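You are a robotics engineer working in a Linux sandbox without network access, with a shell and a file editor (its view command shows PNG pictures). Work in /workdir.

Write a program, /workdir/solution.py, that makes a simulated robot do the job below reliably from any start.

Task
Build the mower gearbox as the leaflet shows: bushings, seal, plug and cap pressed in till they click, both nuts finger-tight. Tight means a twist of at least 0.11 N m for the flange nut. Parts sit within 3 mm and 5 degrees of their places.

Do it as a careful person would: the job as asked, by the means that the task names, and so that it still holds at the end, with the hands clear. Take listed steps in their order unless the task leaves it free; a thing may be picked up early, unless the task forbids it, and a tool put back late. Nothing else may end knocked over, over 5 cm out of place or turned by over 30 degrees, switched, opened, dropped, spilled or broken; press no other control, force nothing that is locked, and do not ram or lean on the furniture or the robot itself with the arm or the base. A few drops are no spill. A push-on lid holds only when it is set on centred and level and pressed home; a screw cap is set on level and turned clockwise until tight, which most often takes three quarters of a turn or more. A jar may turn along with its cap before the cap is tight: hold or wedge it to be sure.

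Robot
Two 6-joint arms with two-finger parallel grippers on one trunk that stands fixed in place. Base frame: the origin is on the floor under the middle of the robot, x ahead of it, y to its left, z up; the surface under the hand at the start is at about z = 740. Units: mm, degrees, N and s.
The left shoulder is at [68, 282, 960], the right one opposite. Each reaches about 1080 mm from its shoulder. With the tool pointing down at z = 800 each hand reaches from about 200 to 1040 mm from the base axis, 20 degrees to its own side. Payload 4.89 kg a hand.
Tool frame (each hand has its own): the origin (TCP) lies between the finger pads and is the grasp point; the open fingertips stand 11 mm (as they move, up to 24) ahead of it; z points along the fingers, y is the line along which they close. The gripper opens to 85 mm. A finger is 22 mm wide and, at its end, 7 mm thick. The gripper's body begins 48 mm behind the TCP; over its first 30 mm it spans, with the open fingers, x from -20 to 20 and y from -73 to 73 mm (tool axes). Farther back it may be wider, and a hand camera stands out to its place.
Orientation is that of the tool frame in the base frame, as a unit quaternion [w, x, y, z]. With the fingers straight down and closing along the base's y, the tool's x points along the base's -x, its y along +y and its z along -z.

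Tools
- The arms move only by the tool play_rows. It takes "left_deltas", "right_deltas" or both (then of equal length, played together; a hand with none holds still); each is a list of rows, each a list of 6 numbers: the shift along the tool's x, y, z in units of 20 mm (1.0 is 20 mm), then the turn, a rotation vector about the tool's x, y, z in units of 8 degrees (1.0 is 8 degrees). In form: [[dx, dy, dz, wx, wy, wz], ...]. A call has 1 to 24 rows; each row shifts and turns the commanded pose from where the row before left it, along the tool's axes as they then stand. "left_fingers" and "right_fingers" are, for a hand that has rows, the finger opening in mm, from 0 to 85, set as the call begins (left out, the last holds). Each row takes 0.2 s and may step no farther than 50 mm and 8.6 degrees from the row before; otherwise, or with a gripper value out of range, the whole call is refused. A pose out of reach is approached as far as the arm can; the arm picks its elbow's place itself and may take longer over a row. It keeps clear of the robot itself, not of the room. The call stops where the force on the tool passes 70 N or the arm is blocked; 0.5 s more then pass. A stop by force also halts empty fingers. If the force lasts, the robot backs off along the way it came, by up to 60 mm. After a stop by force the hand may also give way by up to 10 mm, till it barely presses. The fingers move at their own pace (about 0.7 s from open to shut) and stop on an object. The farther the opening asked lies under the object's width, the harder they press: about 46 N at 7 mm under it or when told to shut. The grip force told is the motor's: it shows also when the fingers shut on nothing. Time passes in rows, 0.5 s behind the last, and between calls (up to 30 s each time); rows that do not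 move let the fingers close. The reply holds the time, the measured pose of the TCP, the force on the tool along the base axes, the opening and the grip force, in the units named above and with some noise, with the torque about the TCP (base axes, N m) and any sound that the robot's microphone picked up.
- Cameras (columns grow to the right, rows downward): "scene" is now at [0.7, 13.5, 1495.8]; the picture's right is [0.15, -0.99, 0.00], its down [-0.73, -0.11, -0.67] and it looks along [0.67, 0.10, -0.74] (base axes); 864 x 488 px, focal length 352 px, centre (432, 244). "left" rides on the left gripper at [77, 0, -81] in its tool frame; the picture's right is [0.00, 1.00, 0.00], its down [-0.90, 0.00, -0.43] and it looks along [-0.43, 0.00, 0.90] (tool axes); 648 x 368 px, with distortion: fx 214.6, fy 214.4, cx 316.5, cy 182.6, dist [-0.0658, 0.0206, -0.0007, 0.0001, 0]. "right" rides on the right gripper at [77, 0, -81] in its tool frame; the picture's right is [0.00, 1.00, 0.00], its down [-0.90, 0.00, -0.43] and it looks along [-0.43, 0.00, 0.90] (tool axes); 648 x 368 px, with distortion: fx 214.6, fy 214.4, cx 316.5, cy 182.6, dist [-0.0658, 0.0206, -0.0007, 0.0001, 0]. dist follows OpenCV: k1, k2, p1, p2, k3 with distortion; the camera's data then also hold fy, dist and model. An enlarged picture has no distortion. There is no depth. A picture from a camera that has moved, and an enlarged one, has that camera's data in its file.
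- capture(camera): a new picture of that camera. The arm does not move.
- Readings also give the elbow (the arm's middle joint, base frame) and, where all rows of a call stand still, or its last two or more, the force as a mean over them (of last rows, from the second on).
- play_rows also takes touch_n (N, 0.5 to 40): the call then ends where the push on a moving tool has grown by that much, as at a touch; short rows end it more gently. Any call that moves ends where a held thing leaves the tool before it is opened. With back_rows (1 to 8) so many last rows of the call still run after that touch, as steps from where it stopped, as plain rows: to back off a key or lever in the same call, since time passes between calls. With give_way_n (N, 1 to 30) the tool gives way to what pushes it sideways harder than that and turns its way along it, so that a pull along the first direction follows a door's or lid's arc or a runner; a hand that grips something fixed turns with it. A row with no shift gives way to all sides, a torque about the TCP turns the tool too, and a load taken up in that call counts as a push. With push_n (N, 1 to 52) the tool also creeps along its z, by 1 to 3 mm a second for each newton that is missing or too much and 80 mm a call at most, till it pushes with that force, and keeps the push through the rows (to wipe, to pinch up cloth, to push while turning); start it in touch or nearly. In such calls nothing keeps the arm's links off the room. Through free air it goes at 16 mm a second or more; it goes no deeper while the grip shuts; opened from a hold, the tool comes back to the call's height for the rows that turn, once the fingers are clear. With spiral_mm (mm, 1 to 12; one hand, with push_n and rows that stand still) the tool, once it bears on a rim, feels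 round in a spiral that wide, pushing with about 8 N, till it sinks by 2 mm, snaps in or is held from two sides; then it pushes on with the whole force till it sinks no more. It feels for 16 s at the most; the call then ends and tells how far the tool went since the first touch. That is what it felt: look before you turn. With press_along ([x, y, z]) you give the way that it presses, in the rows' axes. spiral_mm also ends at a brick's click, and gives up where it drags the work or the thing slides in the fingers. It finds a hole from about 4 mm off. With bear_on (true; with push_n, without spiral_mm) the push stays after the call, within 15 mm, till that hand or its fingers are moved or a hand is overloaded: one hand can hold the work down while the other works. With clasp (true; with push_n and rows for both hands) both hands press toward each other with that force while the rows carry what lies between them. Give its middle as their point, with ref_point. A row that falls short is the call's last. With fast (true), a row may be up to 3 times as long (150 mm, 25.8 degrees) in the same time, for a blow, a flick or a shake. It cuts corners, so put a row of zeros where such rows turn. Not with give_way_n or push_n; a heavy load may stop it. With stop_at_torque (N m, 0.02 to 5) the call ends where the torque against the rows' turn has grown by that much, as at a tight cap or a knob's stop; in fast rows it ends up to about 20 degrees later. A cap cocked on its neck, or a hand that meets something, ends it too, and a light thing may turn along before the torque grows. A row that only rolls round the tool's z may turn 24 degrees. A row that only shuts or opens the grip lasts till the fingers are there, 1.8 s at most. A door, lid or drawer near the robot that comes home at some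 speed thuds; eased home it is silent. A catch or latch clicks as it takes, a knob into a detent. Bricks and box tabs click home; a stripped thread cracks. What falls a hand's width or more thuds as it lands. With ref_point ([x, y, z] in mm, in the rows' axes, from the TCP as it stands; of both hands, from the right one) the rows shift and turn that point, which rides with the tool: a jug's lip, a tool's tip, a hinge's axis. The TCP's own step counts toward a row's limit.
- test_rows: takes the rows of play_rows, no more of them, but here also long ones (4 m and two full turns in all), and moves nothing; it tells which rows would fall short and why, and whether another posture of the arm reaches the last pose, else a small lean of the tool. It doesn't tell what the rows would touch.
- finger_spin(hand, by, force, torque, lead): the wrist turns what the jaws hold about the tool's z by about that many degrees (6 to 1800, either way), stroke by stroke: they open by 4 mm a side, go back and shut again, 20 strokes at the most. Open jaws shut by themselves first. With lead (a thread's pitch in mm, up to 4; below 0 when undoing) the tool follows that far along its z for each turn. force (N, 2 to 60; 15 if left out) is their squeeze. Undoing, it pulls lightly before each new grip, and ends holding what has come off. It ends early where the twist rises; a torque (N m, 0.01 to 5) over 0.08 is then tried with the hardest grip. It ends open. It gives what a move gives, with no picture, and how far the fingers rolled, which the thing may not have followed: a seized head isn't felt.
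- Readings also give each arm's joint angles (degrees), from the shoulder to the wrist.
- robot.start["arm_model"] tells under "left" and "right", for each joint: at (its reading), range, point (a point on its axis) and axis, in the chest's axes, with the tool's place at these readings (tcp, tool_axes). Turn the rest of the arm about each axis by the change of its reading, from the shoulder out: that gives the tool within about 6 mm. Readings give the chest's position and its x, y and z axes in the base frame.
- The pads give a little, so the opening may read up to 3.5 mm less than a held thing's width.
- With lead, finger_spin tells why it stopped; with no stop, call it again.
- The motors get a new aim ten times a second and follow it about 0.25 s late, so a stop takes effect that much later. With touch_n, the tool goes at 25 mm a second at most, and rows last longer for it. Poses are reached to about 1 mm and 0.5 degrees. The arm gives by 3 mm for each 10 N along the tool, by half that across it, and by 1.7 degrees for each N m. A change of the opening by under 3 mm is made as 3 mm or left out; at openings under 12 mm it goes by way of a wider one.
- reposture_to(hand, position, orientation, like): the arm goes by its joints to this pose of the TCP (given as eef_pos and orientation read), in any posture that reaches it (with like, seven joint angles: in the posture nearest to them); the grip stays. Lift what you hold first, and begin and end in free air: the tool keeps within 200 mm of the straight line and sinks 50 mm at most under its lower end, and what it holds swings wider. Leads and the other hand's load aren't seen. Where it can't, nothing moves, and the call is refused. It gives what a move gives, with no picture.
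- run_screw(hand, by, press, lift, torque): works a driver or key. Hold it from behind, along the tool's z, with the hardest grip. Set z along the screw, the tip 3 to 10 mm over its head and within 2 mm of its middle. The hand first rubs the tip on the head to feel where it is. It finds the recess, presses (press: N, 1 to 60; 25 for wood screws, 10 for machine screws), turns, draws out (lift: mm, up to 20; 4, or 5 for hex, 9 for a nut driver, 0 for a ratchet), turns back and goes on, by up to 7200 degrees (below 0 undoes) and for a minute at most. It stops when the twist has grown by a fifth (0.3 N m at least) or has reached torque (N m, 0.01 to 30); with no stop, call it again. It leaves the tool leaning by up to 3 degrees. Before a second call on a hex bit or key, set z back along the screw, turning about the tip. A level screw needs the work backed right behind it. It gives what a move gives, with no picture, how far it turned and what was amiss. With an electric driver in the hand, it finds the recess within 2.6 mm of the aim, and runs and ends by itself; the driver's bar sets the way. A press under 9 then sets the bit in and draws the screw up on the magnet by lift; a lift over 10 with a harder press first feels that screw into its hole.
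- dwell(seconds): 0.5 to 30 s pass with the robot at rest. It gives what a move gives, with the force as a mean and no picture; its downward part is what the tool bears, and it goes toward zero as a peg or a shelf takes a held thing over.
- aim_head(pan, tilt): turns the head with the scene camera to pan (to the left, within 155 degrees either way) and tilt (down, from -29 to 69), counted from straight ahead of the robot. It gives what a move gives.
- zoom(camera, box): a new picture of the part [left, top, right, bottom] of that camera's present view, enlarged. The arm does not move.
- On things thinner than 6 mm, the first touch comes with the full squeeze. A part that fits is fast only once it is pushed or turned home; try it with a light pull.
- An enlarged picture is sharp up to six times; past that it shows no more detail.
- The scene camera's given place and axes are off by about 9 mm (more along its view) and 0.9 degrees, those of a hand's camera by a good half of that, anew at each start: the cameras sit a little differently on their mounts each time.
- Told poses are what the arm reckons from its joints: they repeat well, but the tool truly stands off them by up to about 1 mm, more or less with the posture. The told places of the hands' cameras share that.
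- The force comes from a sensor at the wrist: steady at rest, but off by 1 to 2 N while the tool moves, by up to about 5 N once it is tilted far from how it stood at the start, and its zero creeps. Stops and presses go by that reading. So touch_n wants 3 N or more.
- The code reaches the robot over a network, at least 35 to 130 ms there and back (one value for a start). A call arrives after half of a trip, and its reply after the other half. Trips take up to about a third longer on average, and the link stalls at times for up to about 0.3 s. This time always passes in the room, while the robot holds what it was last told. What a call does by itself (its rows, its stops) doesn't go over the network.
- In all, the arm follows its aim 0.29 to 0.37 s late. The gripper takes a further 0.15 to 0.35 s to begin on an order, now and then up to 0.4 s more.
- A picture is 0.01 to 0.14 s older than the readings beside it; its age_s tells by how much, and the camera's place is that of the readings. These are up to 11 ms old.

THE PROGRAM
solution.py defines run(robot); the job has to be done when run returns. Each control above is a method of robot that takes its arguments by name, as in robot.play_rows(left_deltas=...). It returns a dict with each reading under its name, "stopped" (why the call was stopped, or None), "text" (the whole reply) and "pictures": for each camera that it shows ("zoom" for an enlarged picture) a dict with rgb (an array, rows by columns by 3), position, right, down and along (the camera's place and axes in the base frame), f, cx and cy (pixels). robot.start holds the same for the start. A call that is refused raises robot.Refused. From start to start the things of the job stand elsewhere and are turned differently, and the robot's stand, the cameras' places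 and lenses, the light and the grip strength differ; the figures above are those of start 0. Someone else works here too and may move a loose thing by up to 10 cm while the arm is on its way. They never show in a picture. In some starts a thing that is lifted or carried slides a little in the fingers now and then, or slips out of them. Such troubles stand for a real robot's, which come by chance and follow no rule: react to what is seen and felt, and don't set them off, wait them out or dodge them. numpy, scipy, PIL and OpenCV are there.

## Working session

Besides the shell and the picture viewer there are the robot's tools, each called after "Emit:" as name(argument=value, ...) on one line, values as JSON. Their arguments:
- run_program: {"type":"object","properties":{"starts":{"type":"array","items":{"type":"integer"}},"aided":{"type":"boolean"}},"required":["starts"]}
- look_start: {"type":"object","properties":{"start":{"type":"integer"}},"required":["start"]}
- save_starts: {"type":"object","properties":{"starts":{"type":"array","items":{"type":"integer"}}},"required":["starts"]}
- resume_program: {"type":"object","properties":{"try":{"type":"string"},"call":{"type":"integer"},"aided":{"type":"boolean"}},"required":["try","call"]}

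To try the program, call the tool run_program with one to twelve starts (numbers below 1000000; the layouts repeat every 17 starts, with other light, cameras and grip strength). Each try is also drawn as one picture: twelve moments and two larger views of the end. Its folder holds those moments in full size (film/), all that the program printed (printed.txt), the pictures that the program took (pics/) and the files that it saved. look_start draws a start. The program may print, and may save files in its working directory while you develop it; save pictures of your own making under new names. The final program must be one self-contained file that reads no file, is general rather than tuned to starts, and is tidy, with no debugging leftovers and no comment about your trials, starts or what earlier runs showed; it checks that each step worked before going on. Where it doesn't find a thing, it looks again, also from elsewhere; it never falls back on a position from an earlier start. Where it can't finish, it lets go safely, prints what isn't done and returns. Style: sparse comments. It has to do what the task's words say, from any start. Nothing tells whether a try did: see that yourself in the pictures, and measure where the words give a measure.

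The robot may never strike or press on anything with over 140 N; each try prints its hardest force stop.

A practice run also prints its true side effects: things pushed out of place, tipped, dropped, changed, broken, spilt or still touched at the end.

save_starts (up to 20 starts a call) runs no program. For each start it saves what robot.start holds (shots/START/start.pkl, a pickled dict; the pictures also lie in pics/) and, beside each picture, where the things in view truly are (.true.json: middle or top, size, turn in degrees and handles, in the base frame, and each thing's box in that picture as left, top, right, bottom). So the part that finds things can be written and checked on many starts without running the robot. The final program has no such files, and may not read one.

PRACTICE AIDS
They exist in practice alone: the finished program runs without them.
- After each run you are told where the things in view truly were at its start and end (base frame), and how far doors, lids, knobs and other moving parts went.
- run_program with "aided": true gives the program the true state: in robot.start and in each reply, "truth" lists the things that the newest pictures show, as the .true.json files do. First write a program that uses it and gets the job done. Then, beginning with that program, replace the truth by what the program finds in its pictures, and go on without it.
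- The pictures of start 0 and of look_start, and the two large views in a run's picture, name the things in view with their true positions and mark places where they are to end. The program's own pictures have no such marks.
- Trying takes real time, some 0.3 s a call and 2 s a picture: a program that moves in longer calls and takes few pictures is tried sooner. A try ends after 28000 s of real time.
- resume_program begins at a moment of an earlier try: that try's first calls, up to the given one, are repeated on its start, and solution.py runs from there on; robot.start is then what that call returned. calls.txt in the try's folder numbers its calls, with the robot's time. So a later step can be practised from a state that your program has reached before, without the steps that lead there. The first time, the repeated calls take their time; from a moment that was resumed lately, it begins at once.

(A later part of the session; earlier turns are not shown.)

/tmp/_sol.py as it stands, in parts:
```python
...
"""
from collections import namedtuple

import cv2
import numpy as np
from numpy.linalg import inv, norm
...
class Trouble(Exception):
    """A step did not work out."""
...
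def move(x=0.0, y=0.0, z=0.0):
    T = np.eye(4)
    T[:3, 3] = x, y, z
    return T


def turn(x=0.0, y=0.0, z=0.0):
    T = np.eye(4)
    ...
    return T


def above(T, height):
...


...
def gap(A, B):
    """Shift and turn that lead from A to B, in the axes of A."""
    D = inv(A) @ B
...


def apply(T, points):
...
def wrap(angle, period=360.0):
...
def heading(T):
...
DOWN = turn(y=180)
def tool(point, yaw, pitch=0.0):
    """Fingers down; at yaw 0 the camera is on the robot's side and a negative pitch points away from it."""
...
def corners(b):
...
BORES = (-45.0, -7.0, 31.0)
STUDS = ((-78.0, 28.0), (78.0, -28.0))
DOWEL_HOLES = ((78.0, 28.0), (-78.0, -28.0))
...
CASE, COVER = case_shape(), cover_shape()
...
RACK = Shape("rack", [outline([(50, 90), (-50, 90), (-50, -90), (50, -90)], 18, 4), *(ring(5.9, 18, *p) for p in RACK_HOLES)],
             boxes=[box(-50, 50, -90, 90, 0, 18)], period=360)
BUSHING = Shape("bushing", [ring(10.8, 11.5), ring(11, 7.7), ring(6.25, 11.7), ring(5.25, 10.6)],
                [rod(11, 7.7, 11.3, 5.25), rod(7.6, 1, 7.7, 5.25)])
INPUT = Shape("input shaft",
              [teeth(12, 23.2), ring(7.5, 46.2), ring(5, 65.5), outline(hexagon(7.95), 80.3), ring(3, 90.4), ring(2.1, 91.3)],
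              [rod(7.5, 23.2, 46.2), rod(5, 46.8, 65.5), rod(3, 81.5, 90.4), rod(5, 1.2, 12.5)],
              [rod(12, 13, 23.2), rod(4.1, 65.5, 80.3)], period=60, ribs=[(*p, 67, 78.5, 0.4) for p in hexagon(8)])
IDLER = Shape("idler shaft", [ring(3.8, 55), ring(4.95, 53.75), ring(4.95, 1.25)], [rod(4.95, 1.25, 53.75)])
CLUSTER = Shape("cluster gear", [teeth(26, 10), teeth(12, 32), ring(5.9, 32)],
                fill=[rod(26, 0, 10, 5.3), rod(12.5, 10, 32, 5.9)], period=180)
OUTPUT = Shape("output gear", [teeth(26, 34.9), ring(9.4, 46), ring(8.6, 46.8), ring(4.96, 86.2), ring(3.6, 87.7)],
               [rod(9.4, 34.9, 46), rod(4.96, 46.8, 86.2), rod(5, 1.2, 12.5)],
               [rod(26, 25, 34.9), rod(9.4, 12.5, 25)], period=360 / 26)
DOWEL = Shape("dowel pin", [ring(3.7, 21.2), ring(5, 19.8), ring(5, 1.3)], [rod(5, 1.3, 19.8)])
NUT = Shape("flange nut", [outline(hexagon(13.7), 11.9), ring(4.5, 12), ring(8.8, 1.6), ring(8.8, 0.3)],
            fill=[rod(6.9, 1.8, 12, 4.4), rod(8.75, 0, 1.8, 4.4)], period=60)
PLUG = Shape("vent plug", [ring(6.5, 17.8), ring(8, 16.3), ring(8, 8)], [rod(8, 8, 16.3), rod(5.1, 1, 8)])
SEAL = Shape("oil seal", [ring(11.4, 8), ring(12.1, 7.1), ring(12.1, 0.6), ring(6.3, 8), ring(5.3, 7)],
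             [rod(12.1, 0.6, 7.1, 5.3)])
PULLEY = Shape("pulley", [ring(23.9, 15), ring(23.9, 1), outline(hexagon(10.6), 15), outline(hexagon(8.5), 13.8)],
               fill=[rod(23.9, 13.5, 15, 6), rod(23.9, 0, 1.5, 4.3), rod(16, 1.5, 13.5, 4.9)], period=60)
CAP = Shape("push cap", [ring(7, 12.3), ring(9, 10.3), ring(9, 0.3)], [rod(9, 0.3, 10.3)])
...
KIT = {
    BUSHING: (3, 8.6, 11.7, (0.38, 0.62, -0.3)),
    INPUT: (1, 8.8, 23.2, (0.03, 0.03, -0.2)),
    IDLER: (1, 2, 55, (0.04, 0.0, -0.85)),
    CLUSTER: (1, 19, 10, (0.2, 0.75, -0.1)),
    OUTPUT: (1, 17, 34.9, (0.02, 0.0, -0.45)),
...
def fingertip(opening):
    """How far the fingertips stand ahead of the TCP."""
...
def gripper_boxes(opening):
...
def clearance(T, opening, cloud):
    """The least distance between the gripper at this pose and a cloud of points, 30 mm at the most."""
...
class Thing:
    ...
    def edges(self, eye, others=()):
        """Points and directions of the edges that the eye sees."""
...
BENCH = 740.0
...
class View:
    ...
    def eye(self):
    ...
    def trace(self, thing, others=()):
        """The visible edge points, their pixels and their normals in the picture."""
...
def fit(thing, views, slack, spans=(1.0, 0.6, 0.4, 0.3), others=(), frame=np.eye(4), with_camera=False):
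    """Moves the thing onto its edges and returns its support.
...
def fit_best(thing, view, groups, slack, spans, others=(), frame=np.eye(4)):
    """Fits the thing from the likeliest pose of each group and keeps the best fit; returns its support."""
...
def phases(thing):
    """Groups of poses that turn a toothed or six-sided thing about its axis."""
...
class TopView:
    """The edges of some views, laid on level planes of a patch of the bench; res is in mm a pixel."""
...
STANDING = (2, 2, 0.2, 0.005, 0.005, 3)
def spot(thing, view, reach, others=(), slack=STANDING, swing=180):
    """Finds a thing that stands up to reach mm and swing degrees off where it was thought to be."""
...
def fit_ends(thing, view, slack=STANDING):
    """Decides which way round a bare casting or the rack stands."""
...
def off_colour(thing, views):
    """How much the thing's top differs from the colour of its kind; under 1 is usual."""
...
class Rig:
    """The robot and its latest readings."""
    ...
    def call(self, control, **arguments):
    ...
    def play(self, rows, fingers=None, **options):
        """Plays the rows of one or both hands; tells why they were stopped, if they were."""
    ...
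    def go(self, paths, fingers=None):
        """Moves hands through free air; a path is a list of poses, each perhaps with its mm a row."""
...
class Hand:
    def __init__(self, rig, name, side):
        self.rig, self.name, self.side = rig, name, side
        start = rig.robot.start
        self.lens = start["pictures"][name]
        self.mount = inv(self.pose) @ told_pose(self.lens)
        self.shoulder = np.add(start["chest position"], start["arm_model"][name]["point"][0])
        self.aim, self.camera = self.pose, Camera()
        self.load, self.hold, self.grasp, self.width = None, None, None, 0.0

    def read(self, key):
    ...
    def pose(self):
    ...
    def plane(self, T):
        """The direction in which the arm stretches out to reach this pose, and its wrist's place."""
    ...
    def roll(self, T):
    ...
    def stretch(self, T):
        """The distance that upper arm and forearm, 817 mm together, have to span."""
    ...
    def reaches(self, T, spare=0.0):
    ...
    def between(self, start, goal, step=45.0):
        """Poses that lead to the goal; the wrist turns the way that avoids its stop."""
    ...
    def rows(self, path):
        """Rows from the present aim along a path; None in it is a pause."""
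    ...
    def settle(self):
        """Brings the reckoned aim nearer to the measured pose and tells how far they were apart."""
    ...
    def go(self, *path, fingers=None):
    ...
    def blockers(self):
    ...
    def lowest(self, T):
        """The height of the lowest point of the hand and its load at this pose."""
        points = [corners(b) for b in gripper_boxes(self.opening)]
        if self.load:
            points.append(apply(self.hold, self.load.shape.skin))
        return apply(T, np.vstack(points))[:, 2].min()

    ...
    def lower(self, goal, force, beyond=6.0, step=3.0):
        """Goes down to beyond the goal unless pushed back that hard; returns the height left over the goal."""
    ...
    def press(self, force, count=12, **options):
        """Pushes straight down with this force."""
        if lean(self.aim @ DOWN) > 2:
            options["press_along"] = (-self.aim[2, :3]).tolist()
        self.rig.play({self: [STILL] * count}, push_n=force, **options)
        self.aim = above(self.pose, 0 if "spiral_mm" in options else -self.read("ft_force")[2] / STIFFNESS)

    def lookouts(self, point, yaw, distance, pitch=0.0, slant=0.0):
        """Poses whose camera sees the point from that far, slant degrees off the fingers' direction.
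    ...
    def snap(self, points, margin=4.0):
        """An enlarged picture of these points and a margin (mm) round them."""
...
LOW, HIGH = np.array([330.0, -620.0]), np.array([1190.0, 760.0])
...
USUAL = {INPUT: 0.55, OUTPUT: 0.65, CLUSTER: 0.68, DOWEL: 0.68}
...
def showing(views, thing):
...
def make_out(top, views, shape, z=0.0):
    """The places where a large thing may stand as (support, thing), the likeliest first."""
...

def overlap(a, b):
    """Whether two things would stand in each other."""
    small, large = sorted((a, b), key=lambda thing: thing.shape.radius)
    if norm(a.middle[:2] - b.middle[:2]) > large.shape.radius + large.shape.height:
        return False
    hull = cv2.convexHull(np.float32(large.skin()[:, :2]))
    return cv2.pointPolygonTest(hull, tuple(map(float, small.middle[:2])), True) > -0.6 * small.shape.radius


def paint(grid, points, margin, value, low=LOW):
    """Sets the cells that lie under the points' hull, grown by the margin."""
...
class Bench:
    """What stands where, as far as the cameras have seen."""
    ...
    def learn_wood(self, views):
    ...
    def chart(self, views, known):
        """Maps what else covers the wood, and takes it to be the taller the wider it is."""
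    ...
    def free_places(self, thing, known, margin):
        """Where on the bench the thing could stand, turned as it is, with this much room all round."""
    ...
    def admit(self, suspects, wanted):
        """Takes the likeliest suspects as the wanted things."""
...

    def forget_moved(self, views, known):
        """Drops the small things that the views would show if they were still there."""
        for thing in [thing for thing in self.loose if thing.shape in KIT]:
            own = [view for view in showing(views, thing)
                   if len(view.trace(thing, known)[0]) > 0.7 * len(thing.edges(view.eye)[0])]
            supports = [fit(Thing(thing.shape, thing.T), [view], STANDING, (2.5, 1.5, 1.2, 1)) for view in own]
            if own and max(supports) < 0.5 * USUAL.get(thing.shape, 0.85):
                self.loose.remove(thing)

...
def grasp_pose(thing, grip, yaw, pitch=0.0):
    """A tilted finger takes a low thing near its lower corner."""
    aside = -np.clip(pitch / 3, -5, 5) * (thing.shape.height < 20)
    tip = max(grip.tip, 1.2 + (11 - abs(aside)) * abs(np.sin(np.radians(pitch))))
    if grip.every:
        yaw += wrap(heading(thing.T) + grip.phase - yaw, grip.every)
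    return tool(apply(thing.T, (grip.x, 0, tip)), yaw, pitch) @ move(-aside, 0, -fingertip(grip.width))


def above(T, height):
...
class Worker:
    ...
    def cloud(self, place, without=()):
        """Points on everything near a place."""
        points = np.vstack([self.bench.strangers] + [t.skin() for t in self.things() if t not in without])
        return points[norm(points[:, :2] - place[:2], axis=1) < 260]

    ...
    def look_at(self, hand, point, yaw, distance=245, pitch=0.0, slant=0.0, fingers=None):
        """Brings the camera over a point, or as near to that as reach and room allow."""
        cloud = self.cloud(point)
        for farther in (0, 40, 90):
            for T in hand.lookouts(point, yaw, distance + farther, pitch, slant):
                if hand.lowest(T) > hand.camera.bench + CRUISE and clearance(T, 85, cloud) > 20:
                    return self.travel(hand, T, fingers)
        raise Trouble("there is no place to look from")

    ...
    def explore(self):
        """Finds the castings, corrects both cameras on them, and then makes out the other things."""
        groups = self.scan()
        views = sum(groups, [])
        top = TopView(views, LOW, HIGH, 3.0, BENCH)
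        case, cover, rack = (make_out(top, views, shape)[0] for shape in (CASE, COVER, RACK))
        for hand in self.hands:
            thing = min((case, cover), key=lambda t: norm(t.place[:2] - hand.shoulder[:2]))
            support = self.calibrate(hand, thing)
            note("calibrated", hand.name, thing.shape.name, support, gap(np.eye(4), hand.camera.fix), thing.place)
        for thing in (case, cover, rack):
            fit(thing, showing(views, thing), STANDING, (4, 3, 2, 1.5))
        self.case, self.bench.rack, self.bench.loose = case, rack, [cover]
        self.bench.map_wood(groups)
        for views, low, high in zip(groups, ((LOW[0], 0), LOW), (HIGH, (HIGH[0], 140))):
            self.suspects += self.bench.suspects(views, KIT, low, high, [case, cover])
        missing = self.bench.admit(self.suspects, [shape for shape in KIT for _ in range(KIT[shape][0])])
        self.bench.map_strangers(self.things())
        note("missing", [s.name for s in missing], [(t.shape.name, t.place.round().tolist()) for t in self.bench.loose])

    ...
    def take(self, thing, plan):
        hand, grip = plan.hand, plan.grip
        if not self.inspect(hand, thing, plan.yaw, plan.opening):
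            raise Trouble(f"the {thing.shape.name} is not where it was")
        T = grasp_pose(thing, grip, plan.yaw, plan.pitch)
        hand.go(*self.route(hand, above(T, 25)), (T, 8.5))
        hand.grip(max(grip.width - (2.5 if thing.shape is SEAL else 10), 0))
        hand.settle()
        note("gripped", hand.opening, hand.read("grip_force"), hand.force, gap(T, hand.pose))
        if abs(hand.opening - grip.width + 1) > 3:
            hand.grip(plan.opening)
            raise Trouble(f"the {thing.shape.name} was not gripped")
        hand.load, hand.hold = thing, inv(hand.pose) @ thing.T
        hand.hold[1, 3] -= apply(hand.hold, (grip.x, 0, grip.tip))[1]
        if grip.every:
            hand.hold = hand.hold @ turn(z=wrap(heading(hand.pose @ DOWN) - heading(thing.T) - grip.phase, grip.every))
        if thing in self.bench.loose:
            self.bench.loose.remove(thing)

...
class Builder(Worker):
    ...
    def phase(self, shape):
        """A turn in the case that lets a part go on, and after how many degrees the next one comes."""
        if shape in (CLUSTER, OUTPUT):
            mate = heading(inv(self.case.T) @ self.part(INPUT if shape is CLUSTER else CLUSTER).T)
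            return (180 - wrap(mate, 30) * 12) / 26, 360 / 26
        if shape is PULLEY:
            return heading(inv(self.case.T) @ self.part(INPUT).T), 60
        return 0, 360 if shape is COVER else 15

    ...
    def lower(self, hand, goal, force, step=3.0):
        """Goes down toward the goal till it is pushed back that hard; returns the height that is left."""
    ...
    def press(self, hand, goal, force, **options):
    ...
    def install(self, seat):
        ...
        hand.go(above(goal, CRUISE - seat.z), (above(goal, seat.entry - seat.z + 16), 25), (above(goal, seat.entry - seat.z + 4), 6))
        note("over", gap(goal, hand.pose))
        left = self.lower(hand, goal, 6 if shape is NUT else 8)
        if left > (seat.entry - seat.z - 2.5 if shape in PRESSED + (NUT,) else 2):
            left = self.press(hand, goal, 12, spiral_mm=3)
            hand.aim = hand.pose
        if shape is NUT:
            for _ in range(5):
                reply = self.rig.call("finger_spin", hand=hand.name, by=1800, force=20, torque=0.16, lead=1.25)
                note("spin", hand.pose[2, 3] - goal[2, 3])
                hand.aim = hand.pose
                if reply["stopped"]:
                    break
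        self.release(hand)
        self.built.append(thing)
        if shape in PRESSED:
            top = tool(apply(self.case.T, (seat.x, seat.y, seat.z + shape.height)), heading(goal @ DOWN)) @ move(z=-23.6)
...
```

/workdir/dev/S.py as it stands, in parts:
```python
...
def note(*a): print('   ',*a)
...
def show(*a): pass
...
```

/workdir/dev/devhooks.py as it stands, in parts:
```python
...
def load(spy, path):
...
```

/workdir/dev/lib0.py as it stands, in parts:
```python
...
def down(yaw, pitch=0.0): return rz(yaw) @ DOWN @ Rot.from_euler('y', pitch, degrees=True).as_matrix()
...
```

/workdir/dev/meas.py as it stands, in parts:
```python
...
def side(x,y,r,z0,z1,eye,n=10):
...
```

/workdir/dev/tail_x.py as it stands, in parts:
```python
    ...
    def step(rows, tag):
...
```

View /tmp/a.png

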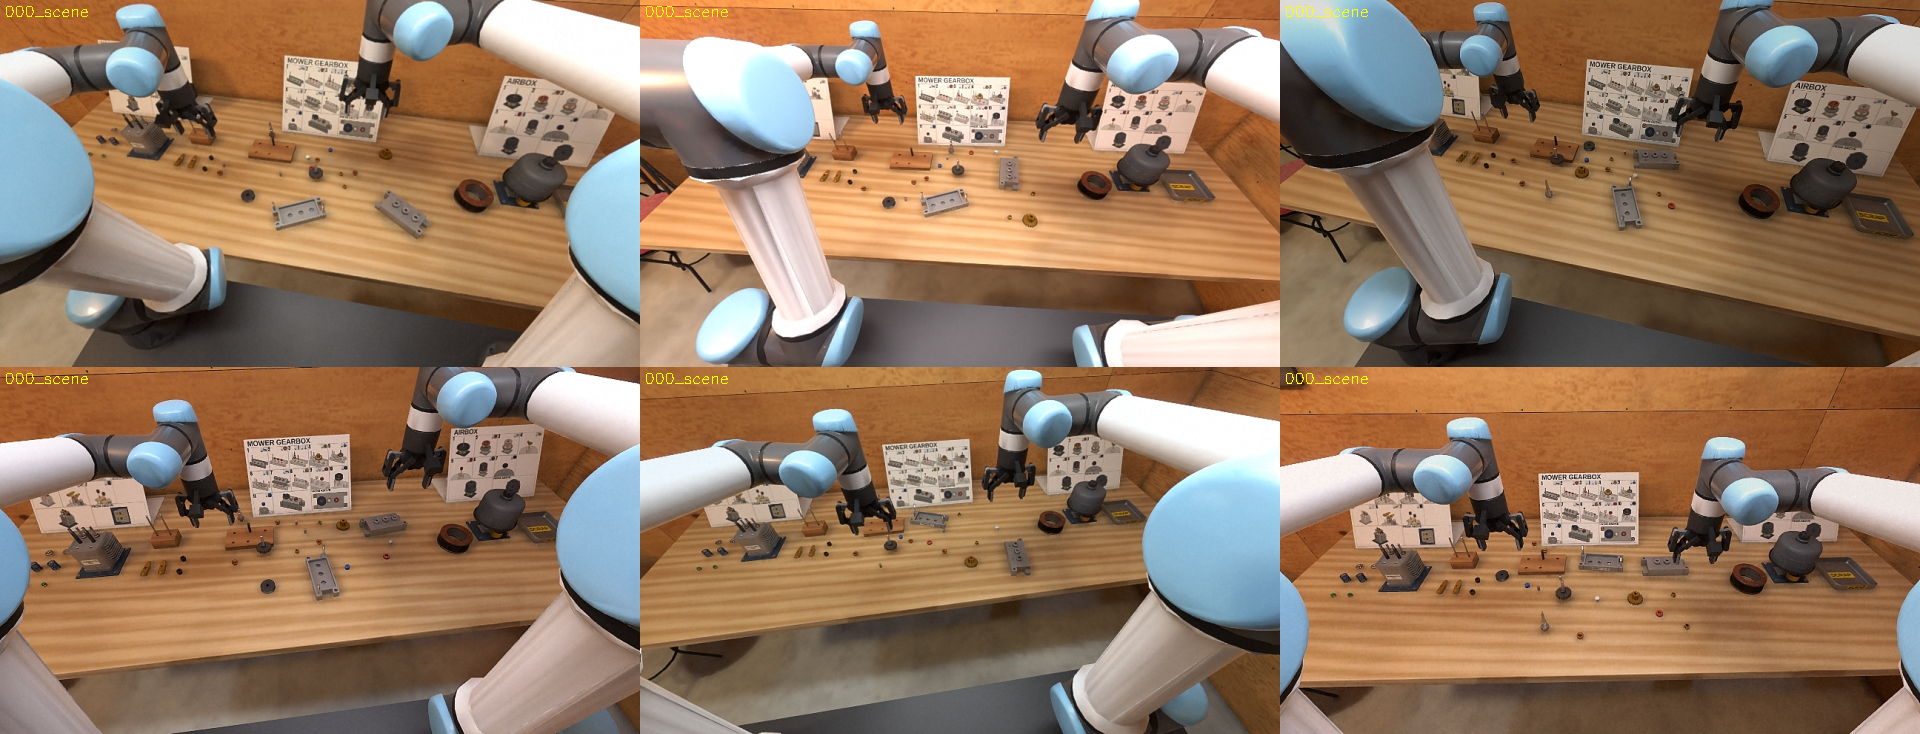

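```bash
cd /workdir/dev && python3 - <<'E'
p='src/50_bench.py'; s=open(p).read()
a=s.index('    def forget_moved')
s=s[:a].rstrip()+'\n'
s=s.replace('''def overlap(a, b):''','''def gone(thing, views, others):
    """Whether the views would show the thing if it were still there, and do not."""
    own = [view for view in showing(views, thing) if len(view.trace(thing, others)[0]) > 0.5 * len(thing.edges(view.eye)[0])]
    supports = [fit(Thing(thing.shape, thing.T), [view], STANDING, (2.5, 1.5, 1.2, 1), others) for view in own]
    return bool(own) and max(supports) < 0.55 * USUAL.get(thing.shape, 0.85)


def overlap(a, b):''')
open(p,'w').write(s)
p='src/40_hand.py'; s=open(p).read()
s=s.replace("points = [corners(b) for b in gripper_boxes(self.opening)]","points = [corners(b) for opening in (20, 85) for b in gripper_boxes(opening)]")
s=s.replace("self.load, self.hold, self.grasp, self.width = None, None, None, 0.0","self.load, self.hold, self.grasp, self.width, self.misses = None, None, None, 0.0, 0")
open(p,'w').write(s)
E
cat > src/60_worker.py <<'E'


# ---------------------------------------------------------------- finding and handling things

# Height of the fingertips over the thing's foot; width there; the turns of the hand that suit it.
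Grip = namedtuple("Grip", "tip width every phase x squeeze", defaults=(0, 0, 0, 10))
GRIPS = {
    CASE: Grip(6, 76, 180), COVER: Grip(15, 76, 180), BUSHING: Grip(6.5, 22), INPUT: Grip(32, 15),
    IDLER: Grip(30, 9.9), CLUSTER: Grip(15, 26.7, 30, 15), OUTPUT: Grip(52, 9.9), DOWEL: Grip(13, 10),
    NUT: Grip(3.5, 13.8, 60), PLUG: Grip(9, 16), SEAL: Grip(1.8, 24.2, squeeze=3.4), PULLEY: Grip(1.2, 47.8),
    CAP: Grip(2.5, 18),
}
BY_THE_BOSS = Grip(35, 24.8, x=BORES[1])
Plan = namedtuple("Plan", "merit thing hand grip yaw pitch opening")
PITCHES = (0, 12, 24, 36)
CRUISE = 118.0


def grasp_pose(thing, grip, yaw, pitch=0.0):
    """A tilted finger takes a low thing near its lower corner."""
    aside = -np.clip(pitch / 3, -5, 5) * (thing.shape.height < 20)
    tip = max(grip.tip, 1.2 + (11 - abs(aside)) * abs(np.sin(np.radians(pitch))))
    if grip.every:
        yaw += wrap(heading(thing.T) + grip.phase - yaw, grip.every)
    return tool(apply(thing.T, (grip.x, 0, tip)), yaw, pitch) @ move(-aside, 0, -fingertip(grip.width))


def planned_hold(plan):
    return inv(grasp_pose(plan.thing, plan.grip, plan.yaw, plan.pitch)) @ plan.thing.T


class Mover:
    """Brings the hands and their cameras to places, clear of what is known to stand on the bench."""

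    def __init__(self, robot):
        self.rig, self.bench = Rig(robot), Bench()
        self.hands = self.rig.hands
        self.case, self.built = None, {}

    def things(self, *without):
        things = self.case, self.bench.rack, *self.bench.loose, *self.built.values()
        return [thing for thing in things if thing is not None and thing not in without]

    def cloud(self, place, *without):
        """Points on everything near a place."""
        points = np.vstack([self.bench.strangers] + [thing.skin() for thing in self.things(*without)])
        return points[norm(points[:, :2] - place[:2], axis=1) < 280]

    def home(self, hand):
        return tool((400, 520 * hand.side, BENCH + 270), 0)

    def parked(self, hand):
        return norm(hand.aim[:3, 3] - self.home(hand)[:3, 3]) < 30

    def hand_for(self, point):
        return max(self.hands, key=lambda h: (h.spans(point), not self.parked(h), -norm(point - h.shoulder)))

    def leeway(self, hand, way):
        """How far the hand and its load keep from tall strangers along the way, 15 mm at the most."""
        tall, least = self.bench.strangers[self.bench.strangers[:, 2] > BENCH + CRUISE - 30], 15.0
        for T in (T for a, b in zip(way, way[1:]) for T in hand.between(a, b)):
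            least = min(least, clearance(T, 85, tall))
            if hand.load:
                foot = (T @ hand.hold)[:3, 3]
                beside = tall[tall[:, 2] > foot[2] - 15, :2] - foot[:2]
                least = min(least, norm(beside, axis=1).min(initial=999) - hand.load.shape.radius)
        return least

    def route(self, hand, goal):
        """Up over the parts, across and down to the goal; tall things are passed on the robot's side."""
        if norm(goal[:2, 3] - hand.aim[:2, 3]) < 5 and norm(gap(hand.aim, goal)[3:]) < 4:
            return [(goal, 25)]
        ends = [above(T, max(hand.camera.bench + CRUISE - hand.lowest(T), 0)) for T in (hand.aim, goal)]
        ways = [ends] + [[ends[0], *(move(min(x - T[0, 3], 0)) @ T for T in ends), ends[1]] for x in (720, 560)]
        way = max(ways, key=lambda way: self.leeway(hand, way))
        path = [(way[0], 30)] * bool(way[0][2, 3] > hand.aim[2, 3] + 3) + way[1:]
        return path + [None, (goal, 20)] * bool(way[-1][2, 3] > goal[2, 3])

    def park(self, hand):
        if not self.parked(hand):
            hand.go(*self.route(hand, self.home(hand)))

    def travel(self, hand, goal, fingers=None):
        self.park(self.hands[hand.side > 0])
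        hand.go(*self.route(hand, goal), fingers=fingers)

    def look_at(self, hand, point, yaw, distance, pitch=0.0, slant=0.0, fingers=None):
        """Brings the camera over a point, or as near to that as reach and room allow."""
        cloud = self.cloud(point, hand.load)
        for aside, farther in product((0, 45, -45, 90, -90), (0, 40, 90)):
            for T in hand.lookouts(point, yaw + aside, distance + farther, pitch, slant):
                if hand.lowest(T) > hand.camera.bench + CRUISE and clearance(T, 85, cloud) > 20:
                    return self.travel(hand, T, fingers)
        raise Trouble("there is no place to look from")


class Finder(Mover):
    """Keeps track of where things are; doubt is a place that has to be looked at again."""

    def __init__(self, robot):
        super().__init__(robot)
        self.doubt, self.scans = None, 0

    def casting(self):
        """The topmost casting of the gearbox."""
        return next((thing for thing in self.built.values() if thing.shape is COVER), self.case)

    def shift_gearbox(self, T):
        """Moves the whole gearbox so that its topmost casting has this pose."""
        shift = T @ inv(self.casting().T)
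        for thing in (self.case, *self.built.values()):
            thing.T = shift @ thing.T

    def scan(self):
        """Both cameras go over the bench, each time a little aside of before; returns the views of each."""
        for hand in self.hands:
            self.park(hand)
        groups, shift = [[] for _ in self.hands], (0, 55, -55)[self.scans % 3]
        self.scans += 1
        for y, order in ((130, 1), (-130, -1)):
            for x, distance in ((470, 320), (645, 320), (820, 320), (1000, 390))[::order]:
                points = [np.array([x - abs(shift), 70 + 260 * hand.side + y + shift, BENCH]) for hand in self.hands]
                self.rig.go({hand: [next(hand.lookouts(p, 0, distance, 0, 10))] for hand, p in zip(self.hands, points)})
                for views, hand, p in zip(groups, self.hands, points):
                    views.append(hand.snap([p + (a, b, 0) for a in (-125, 125 + 30 * (x > 900)) for b in (-170, 170)], 0))
        return groups

    def calibrate(self, hand, candidates):
        """Corrects the hand's camera on the first of these castings that proves to be one."""
        for thing in candidates:
            base, views = hand.plane(tool(thing.place, 0))[0], []
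            for yaw, *how in ((-110, 270, 0, 12), (-50, 300, -20, 24), (0, 250, 0, 0), (110, 270, 0, 12), (110, 250, 20, 8)):
                self.look_at(hand, thing.middle, base + yaw, *how)
                views.append(hand.snap(thing.skin(), 12))
            support = calibrate(Thing(thing.shape, thing.T), views)
            note("calibrated", hand.name, thing.shape.name, support, gap(np.eye(4), hand.camera.fix), hand.camera.bench, hand.camera.grey)
            if support > 0.55:
                return
            hand.camera.__init__()
        raise Trouble("the castings were not found")

    def feel_bench(self, hand):
        """Touches a free place with shut fingers, which tells the height of the bench and so of the camera."""
        places = self.bench.free_places(Thing(PULLEY, self.case.T), self.things(), 30)
        for place in sorted(places[hand.spans(places, 70)], key=lambda p: norm(p - self.case.place))[:1]:
            goal = tool((*place[:2], hand.camera.bench + fingertip(0)), hand.plane(tool(place, 0))[0])
            self.travel(hand, above(goal, 12), 0)
            hand.lower(goal, 4, 8)
            hand.press(6, 4)
            rise = hand.pose[2, 3] - goal[2, 3]
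            hand.go((above(goal, 25), 10))
            note("bench", hand.name, rise, hand.camera.bench + rise)
            if abs(rise) < 4.5:
                hand.camera.bench += rise
                hand.camera.fix = inv(hand.mount) @ move(z=-rise) @ hand.mount @ hand.camera.fix

    def explore(self):
        """Finds the castings, corrects both cameras on them, and then makes out the other things."""
        groups = self.scan()
        views = sum(groups, [])

        def large_things():
            top = TopView(views, LOW, HIGH, 3.0, BENCH)
            found = [[thing for _, thing in make_out(top, views, shape)] for shape in (CASE, COVER, RACK)]
            if not all(found):
                raise Trouble("the castings were not found")
            self.case, self.bench.loose, self.bench.rack = found[0][0], found[1][:1], found[2][0]
            for own in groups:
                self.bench.learn_wood(own)
            return found

        cases, covers, _ = large_things()
        self.bench.chart(views, self.things())
        for hand in self.hands:
            self.calibrate(hand, sorted((cases[0], covers[0]), key=lambda t: norm(t.place - hand.shoulder)))
        large_things()
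        self.take_stock(groups, LOW, HIGH)
        paint(self.bench.sure, np.vstack([thing.skin() for thing in self.things()]), 60, 1)
        for hand in self.hands[::-1]:
            self.feel_bench(hand)

    def take_stock(self, groups, low, high):
        """Finds the small parts that are missing and charts the rest of what the views show."""
        have = [thing.shape for thing in self.things() + [hand.load for hand in self.hands if hand.load]]
        wanted = [shape for shape in KIT for _ in range(KIT[shape][0] - have.count(shape))]
        castings, suspects = [thing for thing in self.things() if thing.shape in (CASE, COVER)], []
        for views in groups * bool(wanted):
            eyes = np.array([view.eye[:2] for view in views])
            patch = np.maximum(low, eyes.min(0) - 230), np.minimum(high, eyes.max(0) + (340, 230))
            suspects += self.bench.suspects(views, dict.fromkeys(wanted), *patch, castings)
        self.bench.admit(suspects, wanted)
        self.bench.chart(sum(groups, []), self.things())
        note("stock", [(t.shape.name, t.place.round().tolist()) for t in self.bench.loose if t.shape in wanted], "of", len(wanted))

    def look_again(self, place=None):
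        """Brings what is known up to date round a place, or all over the bench."""
        if place is None:
            groups, low, high = self.scan(), LOW, HIGH
        else:
            hand, views = self.hand_for(place), []
            for aside in (-70, 70):
                point = np.array([place[0], place[1] + aside, BENCH])
                self.look_at(hand, point, 0, 330, 0, 6)
                views.append(hand.snap([point + (a, b, 0) for a in (-135, 135) for b in (-170, 170)], 0))
            groups, low, high = [views], place[:2] - 220, place[:2] + 220
        views, casting = sum(groups, []), self.casting()
        for thing in (casting, self.bench.rack, *self.bench.loose):
            if any(thing is hand.load for hand in self.hands) or not gone(thing, views, self.things()):
                continue
            note("gone", thing.shape.name, thing.place)
            if thing.shape in KIT:
                self.bench.loose.remove(thing)
                continue
            top = TopView(views, low, high, 3.0, BENCH)
            for support, seen in make_out(top, views, thing.shape, thing.place[2] - BENCH)[:1]:
                note("large", support, seen.place, heading(seen.T))
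                if support > 0.5 and thing is casting:
                    flipped = bool(self.built) and abs(wrap(heading(seen.T) - heading(thing.T))) > 90
                    self.shift_gearbox(seen.T @ turn(z=180 * flipped))
                elif support > 0.5:
                    thing.T = seen.T
        self.take_stock(groups, low, high)

    def lost(self, thing):
        """Notes that a thing is not where it was thought to be."""
        self.doubt = thing.place.copy()
        if thing.shape in KIT and thing in self.bench.loose:
            self.bench.loose.remove(thing)
            self.bench.wrong.append(thing)
        return Trouble(f"the {thing.shape.name} is not where it was")

    def inspect(self, hand, thing, yaw, fingers=None):
        """Measures a loose thing from above."""
        large = thing.shape not in KIT
        self.look_at(hand, apply(thing.T, (0, 0, min(thing.shape.height, 50))), yaw, 235, 0, 6 * large, fingers)
        view, others = hand.snap(thing.skin(), 14), self.things(thing)
        seen = Thing(thing.shape, above(thing.T, self.bench.foot(hand.camera, thing.place) - thing.place[2]))
        support = spot(seen, view, 10, others, swing=8 if large else 180)
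        if large:
            support = fit_ends(seen, view)
        doubt = 0 if large else 0.12 * max(off_colour(seen, [view]) - 1.5, 0)
        note("inspect", thing.shape.name, support, seen.place - thing.place, doubt)
        show("inspect", view, [seen], others)
        if support - doubt < 0.55:
            raise self.lost(thing)
        thing.T = seen.T

    def measure_gearbox(self, hand):
        casting, view = self.casting(), hand.snap(self.case.skin(), 16)
        seen = Thing(casting.shape, above(casting.T, hand.camera.bench - self.case.place[2]))
        start, others = seen.T, self.things(casting, self.case)
        support = spot(seen, view, 22, others, (2, 2, 0.4, 0.005, 0.005, 3), 8)
        if not self.built:
            support = fit_ends(seen, view)
        note("case", support, gap(start, seen.T), seen.place)
        show("case", view, [seen], others)
        if support < 0.5:
            raise self.lost(self.case)
        self.shift_gearbox(above(seen.T, start[2, 3] - seen.place[2]))


class Handler(Finder):
    """Takes things up and puts them down."""

    def holder(self):
        return next((hand for hand in self.hands if hand.load), None)

    def grasps(self, thing, pitch, grip):
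        """The ways to take a thing with room for the hand, the best first."""
        cloud, plans = self.cloud(thing.place, thing), []
        if thing.shape not in KIT:
            skin = thing.shape.skin
            jutting = (skin[:, 2] > grip.tip + 4) & (np.abs(skin[:, 0] - grip.x) > 20)
            cloud = np.vstack([cloud, apply(thing.T, skin[jutting])])
        body = np.vstack([corners(b) for b in gripper_boxes(85)[:3]])
        yaws = heading(thing.T) + grip.phase + np.arange(0, 360, grip.every or 15)
        for hand, yaw, pitch in product(self.hands, yaws, {pitch, -pitch}):
            T = grasp_pose(thing, grip, yaw, pitch)
            if not (hand.reaches(T) and hand.reaches(above(T, 100), -12)) or apply(T, body)[:, 2].min() < BENCH + 15:
                continue
            for spare in (18, 9):
                opening = min(grip.width + spare, 85)
                room = clearance(T, opening, cloud)
                if room > 3.5:
                    merit = min(room, 14) + spare / 3 - abs(hand.roll(T)) / 25 - hand.stretch(T) / 100 - self.parked(hand)
                    plans.append(Plan(merit, thing, hand, grip, yaw, pitch, opening))
                    break
        return sorted(plans, key=lambda plan: -plan.merit)

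    def take(self, plan):
        _, thing, hand, grip, yaw, pitch, opening = plan
        note("plan", thing.shape.name, hand.name, plan.merit, yaw, pitch, opening, thing.place)
        self.inspect(hand, thing, yaw, opening)
        goal = grasp_pose(thing, grip, yaw, pitch)
        self.travel(hand, above(goal, thing.place[2] + thing.shape.height + 8 - hand.lowest(goal)))
        seen, view = Thing(thing.shape, thing.T), hand.snap(thing.skin(), 6)
        support = fit(seen, [view], STANDING, (2, 1.5, 1, 0.6, 0.4), self.things(thing))
        note("second", support, gap(goal, move(*seen.place - thing.place) @ goal)[:3])
        show("second", view, [seen], self.things(thing))
        if support < 0.35 or norm(seen.place - thing.place) > 3:
            raise self.lost(thing)
        if hand.lower(goal, 10, 0, 5) > 2.5:
            self.doubt = thing.place.copy()
            raise Trouble(f"something is in the way of the {thing.shape.name}")
        asked = max(grip.width - grip.squeeze, 0)
        hand.grip(asked)
        note("gripped", hand.opening, hand.read("grip_force"), hand.read("ft_force"), gap(goal, hand.pose))
        if not max(grip.width - 4, asked + 0.7) < hand.opening < grip.width + 2.5:
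            hand.grip(opening)
            raise self.lost(thing)
        hand.load, hand.grasp, hand.width, hand.misses = thing, grip, hand.opening, 0
        hand.hold = inv(hand.pose) @ thing.T
        hand.hold[1, 3] -= apply(hand.hold, (grip.x, 0, grip.tip))[1]
        if grip.every:
            hand.hold = hand.hold @ turn(z=wrap(heading(hand.pose @ DOWN) - heading(thing.T) - grip.phase, grip.every))
        if thing in self.bench.loose:
            self.bench.loose.remove(thing)

    def measure_load(self, hand):
        """Sees how the load sits in the fingers now, for it may have slid or tipped."""
        thing, shape = hand.load, hand.load.shape
        view = hand.snap(thing.skin(), 12)
        view.blockers.remove(thing)
        pinch = hand.grasp.x, 0, hand.grasp.tip + 4
        pads = move(*apply(hand.hold, pinch))
        frame, spans = inv(hand.hold) @ pads, (1.5, 1.2, 0.8, 0.5, 0.3)

        def slid(xs=(0,), zs=(0,), tilts=(0,)):
            return [hand.pose @ pads @ move(x, 0, z) @ turn(y=a) @ inv(frame) for x, z, a in product(xs, zs, tilts)]

        seen, tipped = Thing(shape, thing.T), Thing(shape, thing.T)
        groups = [slid(), slid(zs=np.arange(-8, 18, 0.8)), slid(xs=np.arange(-10, 10, 0.7))]
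        support = fit_best(seen, view, groups, (2, 1, 2, 0.1, 0.005, 2), spans, frame=frame)
        groups = [[seen.T]] + [slid(zs=np.arange(-2, 9, 1.5), tilts=s * np.arange(3, 25, 3)) for s in (1, -1)]
        better = fit_best(tipped, view, groups, (2, 1, 2, 0.1, 4, 2), spans, frame=frame) - support
        tilt = gap(thing.T @ frame, tipped.T @ frame)[4]
        note("load", shape.name, support, gap(thing.T @ frame, seen.T @ frame), better, gap(thing.T @ frame, tipped.T @ frame))
        show("load", view, [Thing(shape, thing.T)])
        if better > 0.02 and abs(tilt) > 0.8 + 50 / max(shape.height, 2 * shape.radius):
            seen, support = tipped, support + better
        if support < 0.42:
            raise Trouble(f"the {shape.name} is not seen in the fingers")
        # The distance from the camera is the least certain, so a slide across the fingers is doubted that far.
        hold = inv(hand.pose) @ seen.T
        ray = apply(hold, pinch) - (hand.mount @ hand.camera.fix)[:3, 3]
        limit = 25 / (shape.radius + shape.height)
        hand.hold = move(*ray / ray[0] * np.clip(pads[0, 3] - apply(hold, pinch)[0], -limit, limit)) @ hold
        thing.T = hand.pose @ hand.hold

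    def release(self, hand):
        thing, hand.load = hand.load, None
        hand.grip(hand.opening + 9)
        return thing

    def burden(self, places):
        """How awkward the loose parts would be to bring to the case if it stood at each of these places."""
        ears = apply(self.case.T, [(x, y, 0) for x, y in STUDS + DOWEL_HOLES]) - self.case.place
        able = np.array([hand.spans(places[:, None] + ears, 10).all(1) for hand in self.hands])
        total = 99.0 * ~able.any(0)
        for thing in self.bench.loose:
            costs = [[0 if hand.spans(thing.place) else 0.3 if hand.spans(thing.place, -100) else 1] for hand in self.hands]
            total += np.where(able, costs, 1).min(0)
        return total

    def places_for(self, thing):
        """Free places where the hands can get at the thing, the best first."""
        rated = []
        for crowding, margin in enumerate((45, 30, 18)):
            places = self.bench.free_places(thing, self.things(thing), margin)
            costs = self.burden(places) if thing is self.case else sum(3 * ~hand.spans(places, 50) for hand in self.hands)
            rated += zip(costs + crowding + norm(places[:, :2] - thing.place[:2], axis=1) / 400, places)
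        return [place for cost, place in sorted(rated, key=lambda pair: pair[0])[:60] if cost < 99]

    def landing(self, hand, thing, hold, places):
        """Where this hand can stand the thing, if anywhere."""
        for place in places:
            T = move(*place[:2], hand.camera.bench) @ turn(z=heading(thing.T))
            if hand.reaches(T @ inv(hold)) and clearance(T @ inv(hold), 85, self.cloud(place, thing)) > 4:
                return T
        return None

    def take_to_move(self, things):
        """Takes up one of these things in any way that lets it be stood at a handier place."""
        places = {thing: self.places_for(thing) for thing in things}
        for pitch, thing in product(PITCHES, things):
            for grip in [GRIPS[thing.shape]] + [BY_THE_BOSS] * (thing.shape is COVER):
                for plan in self.grasps(thing, pitch, grip):
                    if self.landing(plan.hand, thing, planned_hold(plan), places[thing]) is not None:
                        return self.take(plan)
        self.doubt = things[0].place.copy()
        raise Trouble(f"the {things[0].shape.name} cannot be got at")

    def put_down(self, hand):
        thing = hand.load
        T = self.landing(hand, thing, hand.hold, self.places_for(thing))
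        if T is None:
            raise Trouble(f"there is no place for the {thing.shape.name}")
        note("put down", thing.shape.name, T[:3, 3])
        self.travel(hand, above(T @ inv(hand.hold), 30))
        with suppress(Trouble):
            self.measure_load(hand)
        goal = T @ inv(hand.hold)
        hand.go((above(goal, 22), 8), (above(goal, 8), 8))
        if hand.lower(goal, 6, 12) > 5:
            paint(self.bench.sure, apply(T, thing.shape.skin), 10, 0)
            raise Trouble(f"something is in the way of the {thing.shape.name}")
        self.release(hand).T = T
        if thing is not self.case:
            self.bench.loose.append(thing)
        hand.go((above(hand.aim, thing.shape.height - hand.grasp.tip + 10), 12))
E
cat > src/70_job.py <<'E'


# ---------------------------------------------------------------- the gearbox

# Where a part's foot ends up in the case. Then heights over that place: where it can first touch,
# under which it is surely in, and where teeth or flats that do not match would stop it.
Seat = namedtuple("Seat", "shape x y z entry inside mesh", defaults=(None,))
LEAFLET = [
    *(Seat(BUSHING, x, 0, 4.3, 7.7, 5.3) for x in BORES),
    Seat(INPUT, BORES[0], 0, 3.5, 12.5, 2.5),
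    Seat(IDLER, BORES[1], 0, 3.5, 12.5, 2.5),
    Seat(CLUSTER, BORES[1], 0, 16, 42.5, 2.5, 10.7),
    Seat(OUTPUT, BORES[2], 0, 3.5, 19.5, 2.5, 19.5),
    *(Seat(DOWEL, x, y, 13, 11, 2.5) for x, y in DOWEL_HOLES),
    Seat(COVER, 0, 0, 24, 47, 2.5),
    *(Seat(NUT, x, y, 57, 14, 8.5) for x, y in STUDS),
    Seat(PLUG, BORES[1], 0, 61, 8, 5),
    Seat(SEAL, BORES[2], 0, 69, 22.2, 16),
    Seat(PULLEY, BORES[0], 0, 69, 25.8, 2.5, 13.5),
    Seat(CAP, BORES[0], 0, 84.5, 10.3, 6),
]
PRESSED = (BUSHING, PLUG, SEAL, CAP)
MATES = {CLUSTER: INPUT, OUTPUT: CLUSTER, PULLEY: INPUT}
TWIST = 0.17
ATTEMPTS = 9


class Builder(Handler):
    def __init__(self, robot):
        super().__init__(robot)
        self.done = []

    def seat_pose(self, seat, yaw=0.0):
        return self.case.T @ move(seat.x, seat.y, seat.z) @ turn(z=yaw)

    def mate(self, seat):
        return next((other for other in self.built if other.shape is MATES.get(seat.shape)), None)

    def phase(self, seat):
        """A turn in the case that lets a part go on, and after how many degrees the next one comes."""
        if seat.shape not in MATES:
            return 0, 360 if seat.shape is COVER else 15
        mate = heading(inv(self.case.T) @ self.built[self.mate(seat)].T)
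        return (mate, 60) if seat.shape is PULLEY else ((180 - wrap(mate, 30) * 12) / 26, 360 / 26)

    def seatings(self, hand, seat, hold):
        """The turns in the case with which this hand can fit the part, the best first."""
        cloud, found = self.cloud(self.case.place), []
        first, every = self.phase(seat)
        for yaw in first + np.arange(0, 359, every):
            T = self.seat_pose(seat, yaw) @ inv(hold)
            if hand.reaches(T) and hand.reaches(above(T, CRUISE - seat.z), -10):
                room = clearance(above(T, 3), min(GRIPS[seat.shape].width + 9, 85), cloud)
                across = abs(wrap(heading(T @ DOWN) - heading(self.case.T), 180))
                found.append((min(room, 8) - across / 30 - abs(hand.roll(T)) / 60, room, yaw))
        return [yaw for _, room, yaw in sorted(found, reverse=True) if room > 0.5]

    def bring_case(self):
        """Moves the case to where the hands can work on it, if it stands too awkwardly."""
        if not self.holder():
            places = np.array([self.case.place, *self.places_for(self.case)[:1]])
            burden = self.burden(places)
            note("burden", burden, places)
            if burden[0] < burden[-1] + 2.5:
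                return
            self.take_to_move([self.case])
        self.put_down(self.holder())

    def fetch(self, seat):
        """Takes up a part for the seat, if possible so that the same hand can fit it."""
        if not any(thing.shape is seat.shape for thing in self.bench.loose):
            self.look_again()
        things = [thing for thing in self.bench.loose if thing.shape is seat.shape]
        if not things:
            raise Trouble(f"the {seat.shape.name} was not found")
        things.sort(key=lambda thing: norm(thing.place - self.case.place))
        for pitch, thing in product(PITCHES, things):
            for plan in self.grasps(thing, pitch, GRIPS[seat.shape]):
                if self.seatings(plan.hand, seat, planned_hold(plan)):
                    return self.take(plan)
        return self.take_to_move(things)

    def supply(self, seat):
        """A hand that holds a part so that it can fit it; a part that is held badly is put down and taken anew."""
        for _ in range(3):
            if not self.holder():
                self.fetch(seat)
            hand = self.holder()
            if hand.grasp is GRIPS[seat.shape] and hand.misses < 2 and self.seatings(hand, seat, hand.hold):
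                return hand
            self.put_down(hand)
        raise Trouble(f"the {seat.shape.name} cannot be brought to its place")

    def hover(self, hand, T):
        """A pose near this one from which the camera sees the gearbox past the load."""
        middle = apply(inv(T), self.case.place * (1, 1, 0) + (0, 0, T[2, 3]))
        spots = [(35, 135), (35, -135), (0, 135), (0, -135)] if hand.load.shape is COVER else [(35, 0), (10, 0), (60, 0)]
        slant = 110 * np.tan(np.radians(gap(turn(z=heading(T @ DOWN)) @ DOWN, T)[4]))
        poses = [move(*(T[:3, :3] @ (middle - (x + slant, y, 0)))[:2]) @ T for x, y in spots]
        poses = [P for P in poses if hand.reaches(P, -10) and self.leeway(hand, [P, T]) > 10] or [T]
        return min(poses[:2], key=hand.stretch) if hand.load.shape is COVER else poses[0]

    def work_in(self, hand, seat, goal):
        """Lowers the load into its seat, feeling for the hole and the teeth; returns the height that is left."""
        left, twists, spirals = hand.lower(goal, 6 if seat.shape in (NUT, SEAL) else 8), [0.5, -0.25, 0.5], 2
        while left > seat.inside:
            if seat.mesh and abs(left - seat.mesh) < 3.5:
                if not twists:
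                    break
                goal = goal @ hand.hold @ turn(z=twists.pop(0) * self.phase(seat)[1]) @ inv(hand.hold)
                hand.go((above(hand.aim, 5), 5), (above(goal, left + 5), 5))
                left = hand.lower(goal, 8)
                continue
            hand.press(12, spiral_mm=3)
            before, left, spirals = left, hand.pose[2, 3] - goal[2, 3], spirals - 1
            note("spiral", left, gap(goal, hand.pose))
            goal = move(*hand.pose[:2, 3] - goal[:2, 3]) @ goal
            if left > seat.inside and (left > before - 1.5 or spirals < 0):
                break
        return left

    def insert(self, hand, seat):
        yaw = self.seatings(hand, seat, hand.hold)[0]

        def seated(height=0.0):
            return above(self.seat_pose(seat, yaw) @ inv(hand.hold), height)

        self.travel(hand, self.hover(hand, seated(CRUISE - seat.z)))
        hand.misses += 1
        self.measure_load(hand)
        self.measure_gearbox(hand)
        if not any(abs(wrap(other - yaw)) < 1 for other in self.seatings(hand, seat, hand.hold)):
            raise Trouble(f"the {seat.shape.name} cannot be fitted as it is held")
        self.travel(hand, seated(seat.entry + 18))
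        self.measure_load(hand)
        hand.go((seated(seat.entry + 14), 6), (seated(seat.entry + 4), 6))
        left = self.work_in(hand, seat, seated())
        if not -4.5 < left <= seat.inside:
            raise Trouble(f"the {seat.shape.name} did not go in")
        thing = self.built[seat] = self.release(hand)
        thing.T = above(self.seat_pose(seat, heading(inv(self.case.T) @ thing.T)), left * (seat.shape is NUT))

    def upright(self, hand, thing, height, opening, yaws):
        """The fingers straight down on a fitted part's axis, turned as little as room allows."""
        cloud, point = self.cloud(thing.place, thing), apply(thing.T, (0, 0, height + fingertip(opening)))
        poses = [tool(point, yaw) for yaw in sorted(yaws, key=lambda yaw: abs(wrap(yaw - heading(hand.aim @ DOWN))))]
        poses = [T for T in poses if hand.reaches(T, -8)]
        if not poses:
            raise Trouble(f"the {thing.shape.name} is out of reach")
        return max(poses, key=lambda T: min(clearance(T, opening, cloud), 1))

    def press_home(self, seat):
        """Presses with the fingertips, for the seal astride its shaft, till the part clicks."""
        thing, opening = self.built[seat], 12.5 * (seat.shape is SEAL)
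        hand = self.hand_for(thing.place)
        top = self.upright(hand, thing, seat.shape.height, opening, heading(hand.aim @ DOWN) + np.arange(0, 360, 15))
        self.travel(hand, above(top, seat.inside + 4))
        hand.grip(opening)
        hand.lower(top, 4)
        for force, count in ((50, 12), (52, 20)):
            hand.press(force, count)
            left = hand.pose[2, 3] - top[2, 3]
            note("press", seat.shape.name, left, self.rig.clicked)
            if self.rig.clicked:
                break
        if self.rig.play({hand: hand.rows([(above(top, 8), 10), None])}, 2 * opening):
            hand.aim = hand.pose
        hand.settle()
        if not self.rig.clicked:
            raise Trouble(f"the {seat.shape.name} did not click")

    def tighten(self, seat):
        nut, grip = self.built[seat], GRIPS[NUT]
        hand = self.hand_for(nut.place)
        start = self.upright(hand, nut, grip.tip + 0.5, grip.width, heading(nut.T) + np.arange(0, 360, 60))
        self.travel(hand, start, grip.width + 9)
        stopped, first = None, nut.T
        for _ in range(6):
            stopped = self.rig.call("finger_spin", hand=hand.name, by=1800, force=20, torque=TWIST, lead=1.25)["stopped"]
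            hand.aim, nut.T = hand.pose, above(first, hand.pose[2, 3] - start[2, 3])
            note("spin", nut.place[2] - self.seat_pose(seat)[2, 3], hand.read("moment"))
            if stopped:
                break
        hand.grip(grip.width + 9)
        if "torque asked" not in (stopped or "") or nut.place[2] > self.seat_pose(seat)[2, 3] + 3:
            raise Trouble("the nut did not come tight")
        nut.T = self.seat_pose(seat)

    def check(self, seat):
        """Sees that a part is in its place and how it is turned there."""
        thing = self.built[seat]
        hand = self.hand_for(thing.place)
        for aside in (0, 80):
            self.look_at(hand, apply(thing.T, (0, 0, seat.shape.height)), heading(hand.aim @ DOWN) + aside, 180, 0, 18)
            self.measure_gearbox(hand)
            seen, view, others = Thing(seat.shape, thing.T), hand.snap(thing.skin(), 6), self.things(thing)
            fit(seen, [view], (0.6, 0.6, 1, 0.1, 0.1, 3), (2, 1.5, 1), others)
            support = fit_best(seen, view, phases(seen), (0.6, 0.6, 1, 0.1, 0.1, 3), (1, 0.7, 0.5, 0.3), others)
            note("verify", seat.shape.name, support, gap(thing.T, seen.T))
            show("verify", view, [seen], others)
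            if support > 0.42 and norm(seen.place - thing.place) < 3:
                thing.T = thing.T @ turn(z=heading(inv(thing.T) @ seen.T))
                return
        if seat not in self.done:
            del self.built[seat]
            raise self.lost(thing)

    def install(self, seat):
        if seat in self.built:
            self.check(seat)
        else:
            if self.mate(seat) and not self.holder():
                self.check(self.mate(seat))
            hand = self.supply(seat)
            self.rig.clicked = False
            self.insert(hand, seat)
        if seat.shape in PRESSED:
            self.press_home(seat)
        elif seat.shape is NUT:
            self.tighten(seat)
        self.check(seat)
        self.done.append(seat)

    def recover(self, looks):
        """Takes up the state that a failed step has left; returns how often it has looked round by now."""
        for hand in self.hands:
            hand.aim = hand.pose
        hand = self.holder()
        if hand and not self.still_held(hand):
            thing, hand.load = hand.load, None
            note("dropped", thing.shape.name, thing.place)
            thing.T = move(*thing.place[:2], hand.camera.bench) @ turn(z=heading(thing.T))
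            self.bench.loose += [thing] * (thing.shape is COVER)
            self.doubt = thing.place
        if self.doubt is None:
            return looks
        place, self.doubt = self.doubt, None
        self.look_again(None if looks % 2 else place)
        return looks + 1

    def still_held(self, hand):
        if hand.opening < hand.width - 4:
            return False
        try:
            self.measure_load(hand)
        except Trouble:
            return hand.opening > hand.width - 1
        return True

    def persist(self, step, *arguments):
        """Repeats a step till it has worked."""
        looks = 0
        for attempt in range(ATTEMPTS):
            try:
                if attempt:
                    looks = self.recover(looks)
                return step(*arguments)
            except Trouble as trouble:
                note("TROUBLE", trouble)
                if attempt == ATTEMPTS - 1:
                    raise

    def withdraw(self):
        """Puts down what is still held and takes the hands away."""
        if self.holder():
            self.put_down(self.holder())
        for hand in self.hands:
            self.park(hand)


def run(robot):
    builder = Builder(robot)
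    try:
        builder.persist(builder.explore)
        builder.persist(builder.bring_case)
        for seat in LEAFLET:
            builder.persist(builder.install, seat)
        print("The gearbox is built.")
    except Trouble as trouble:
        print(f"Stopped: {trouble}. Not done:", ", ".join(seat.shape.name for seat in LEAFLET if seat not in builder.done))
    try:
        builder.persist(builder.withdraw)
    except Trouble as trouble:
        print(f"The hands are not clear: {trouble}.")
E
python3 - <<'E'
p='/workdir/dev/src/10_geometry.py'; s=open(p).read()
s=s.replace("from collections import namedtuple\n","from collections import namedtuple\nfrom contextlib import suppress\nfrom itertools import product\n")
open(p,'w').write(s)
E
python3 -c "exec(open('/workdir/dev/S.py').read())"; python3 -m pyflakes /tmp/_sol.py 2>/dev/null | grep -v "note\|show" | head
```

```text
(no output)
```

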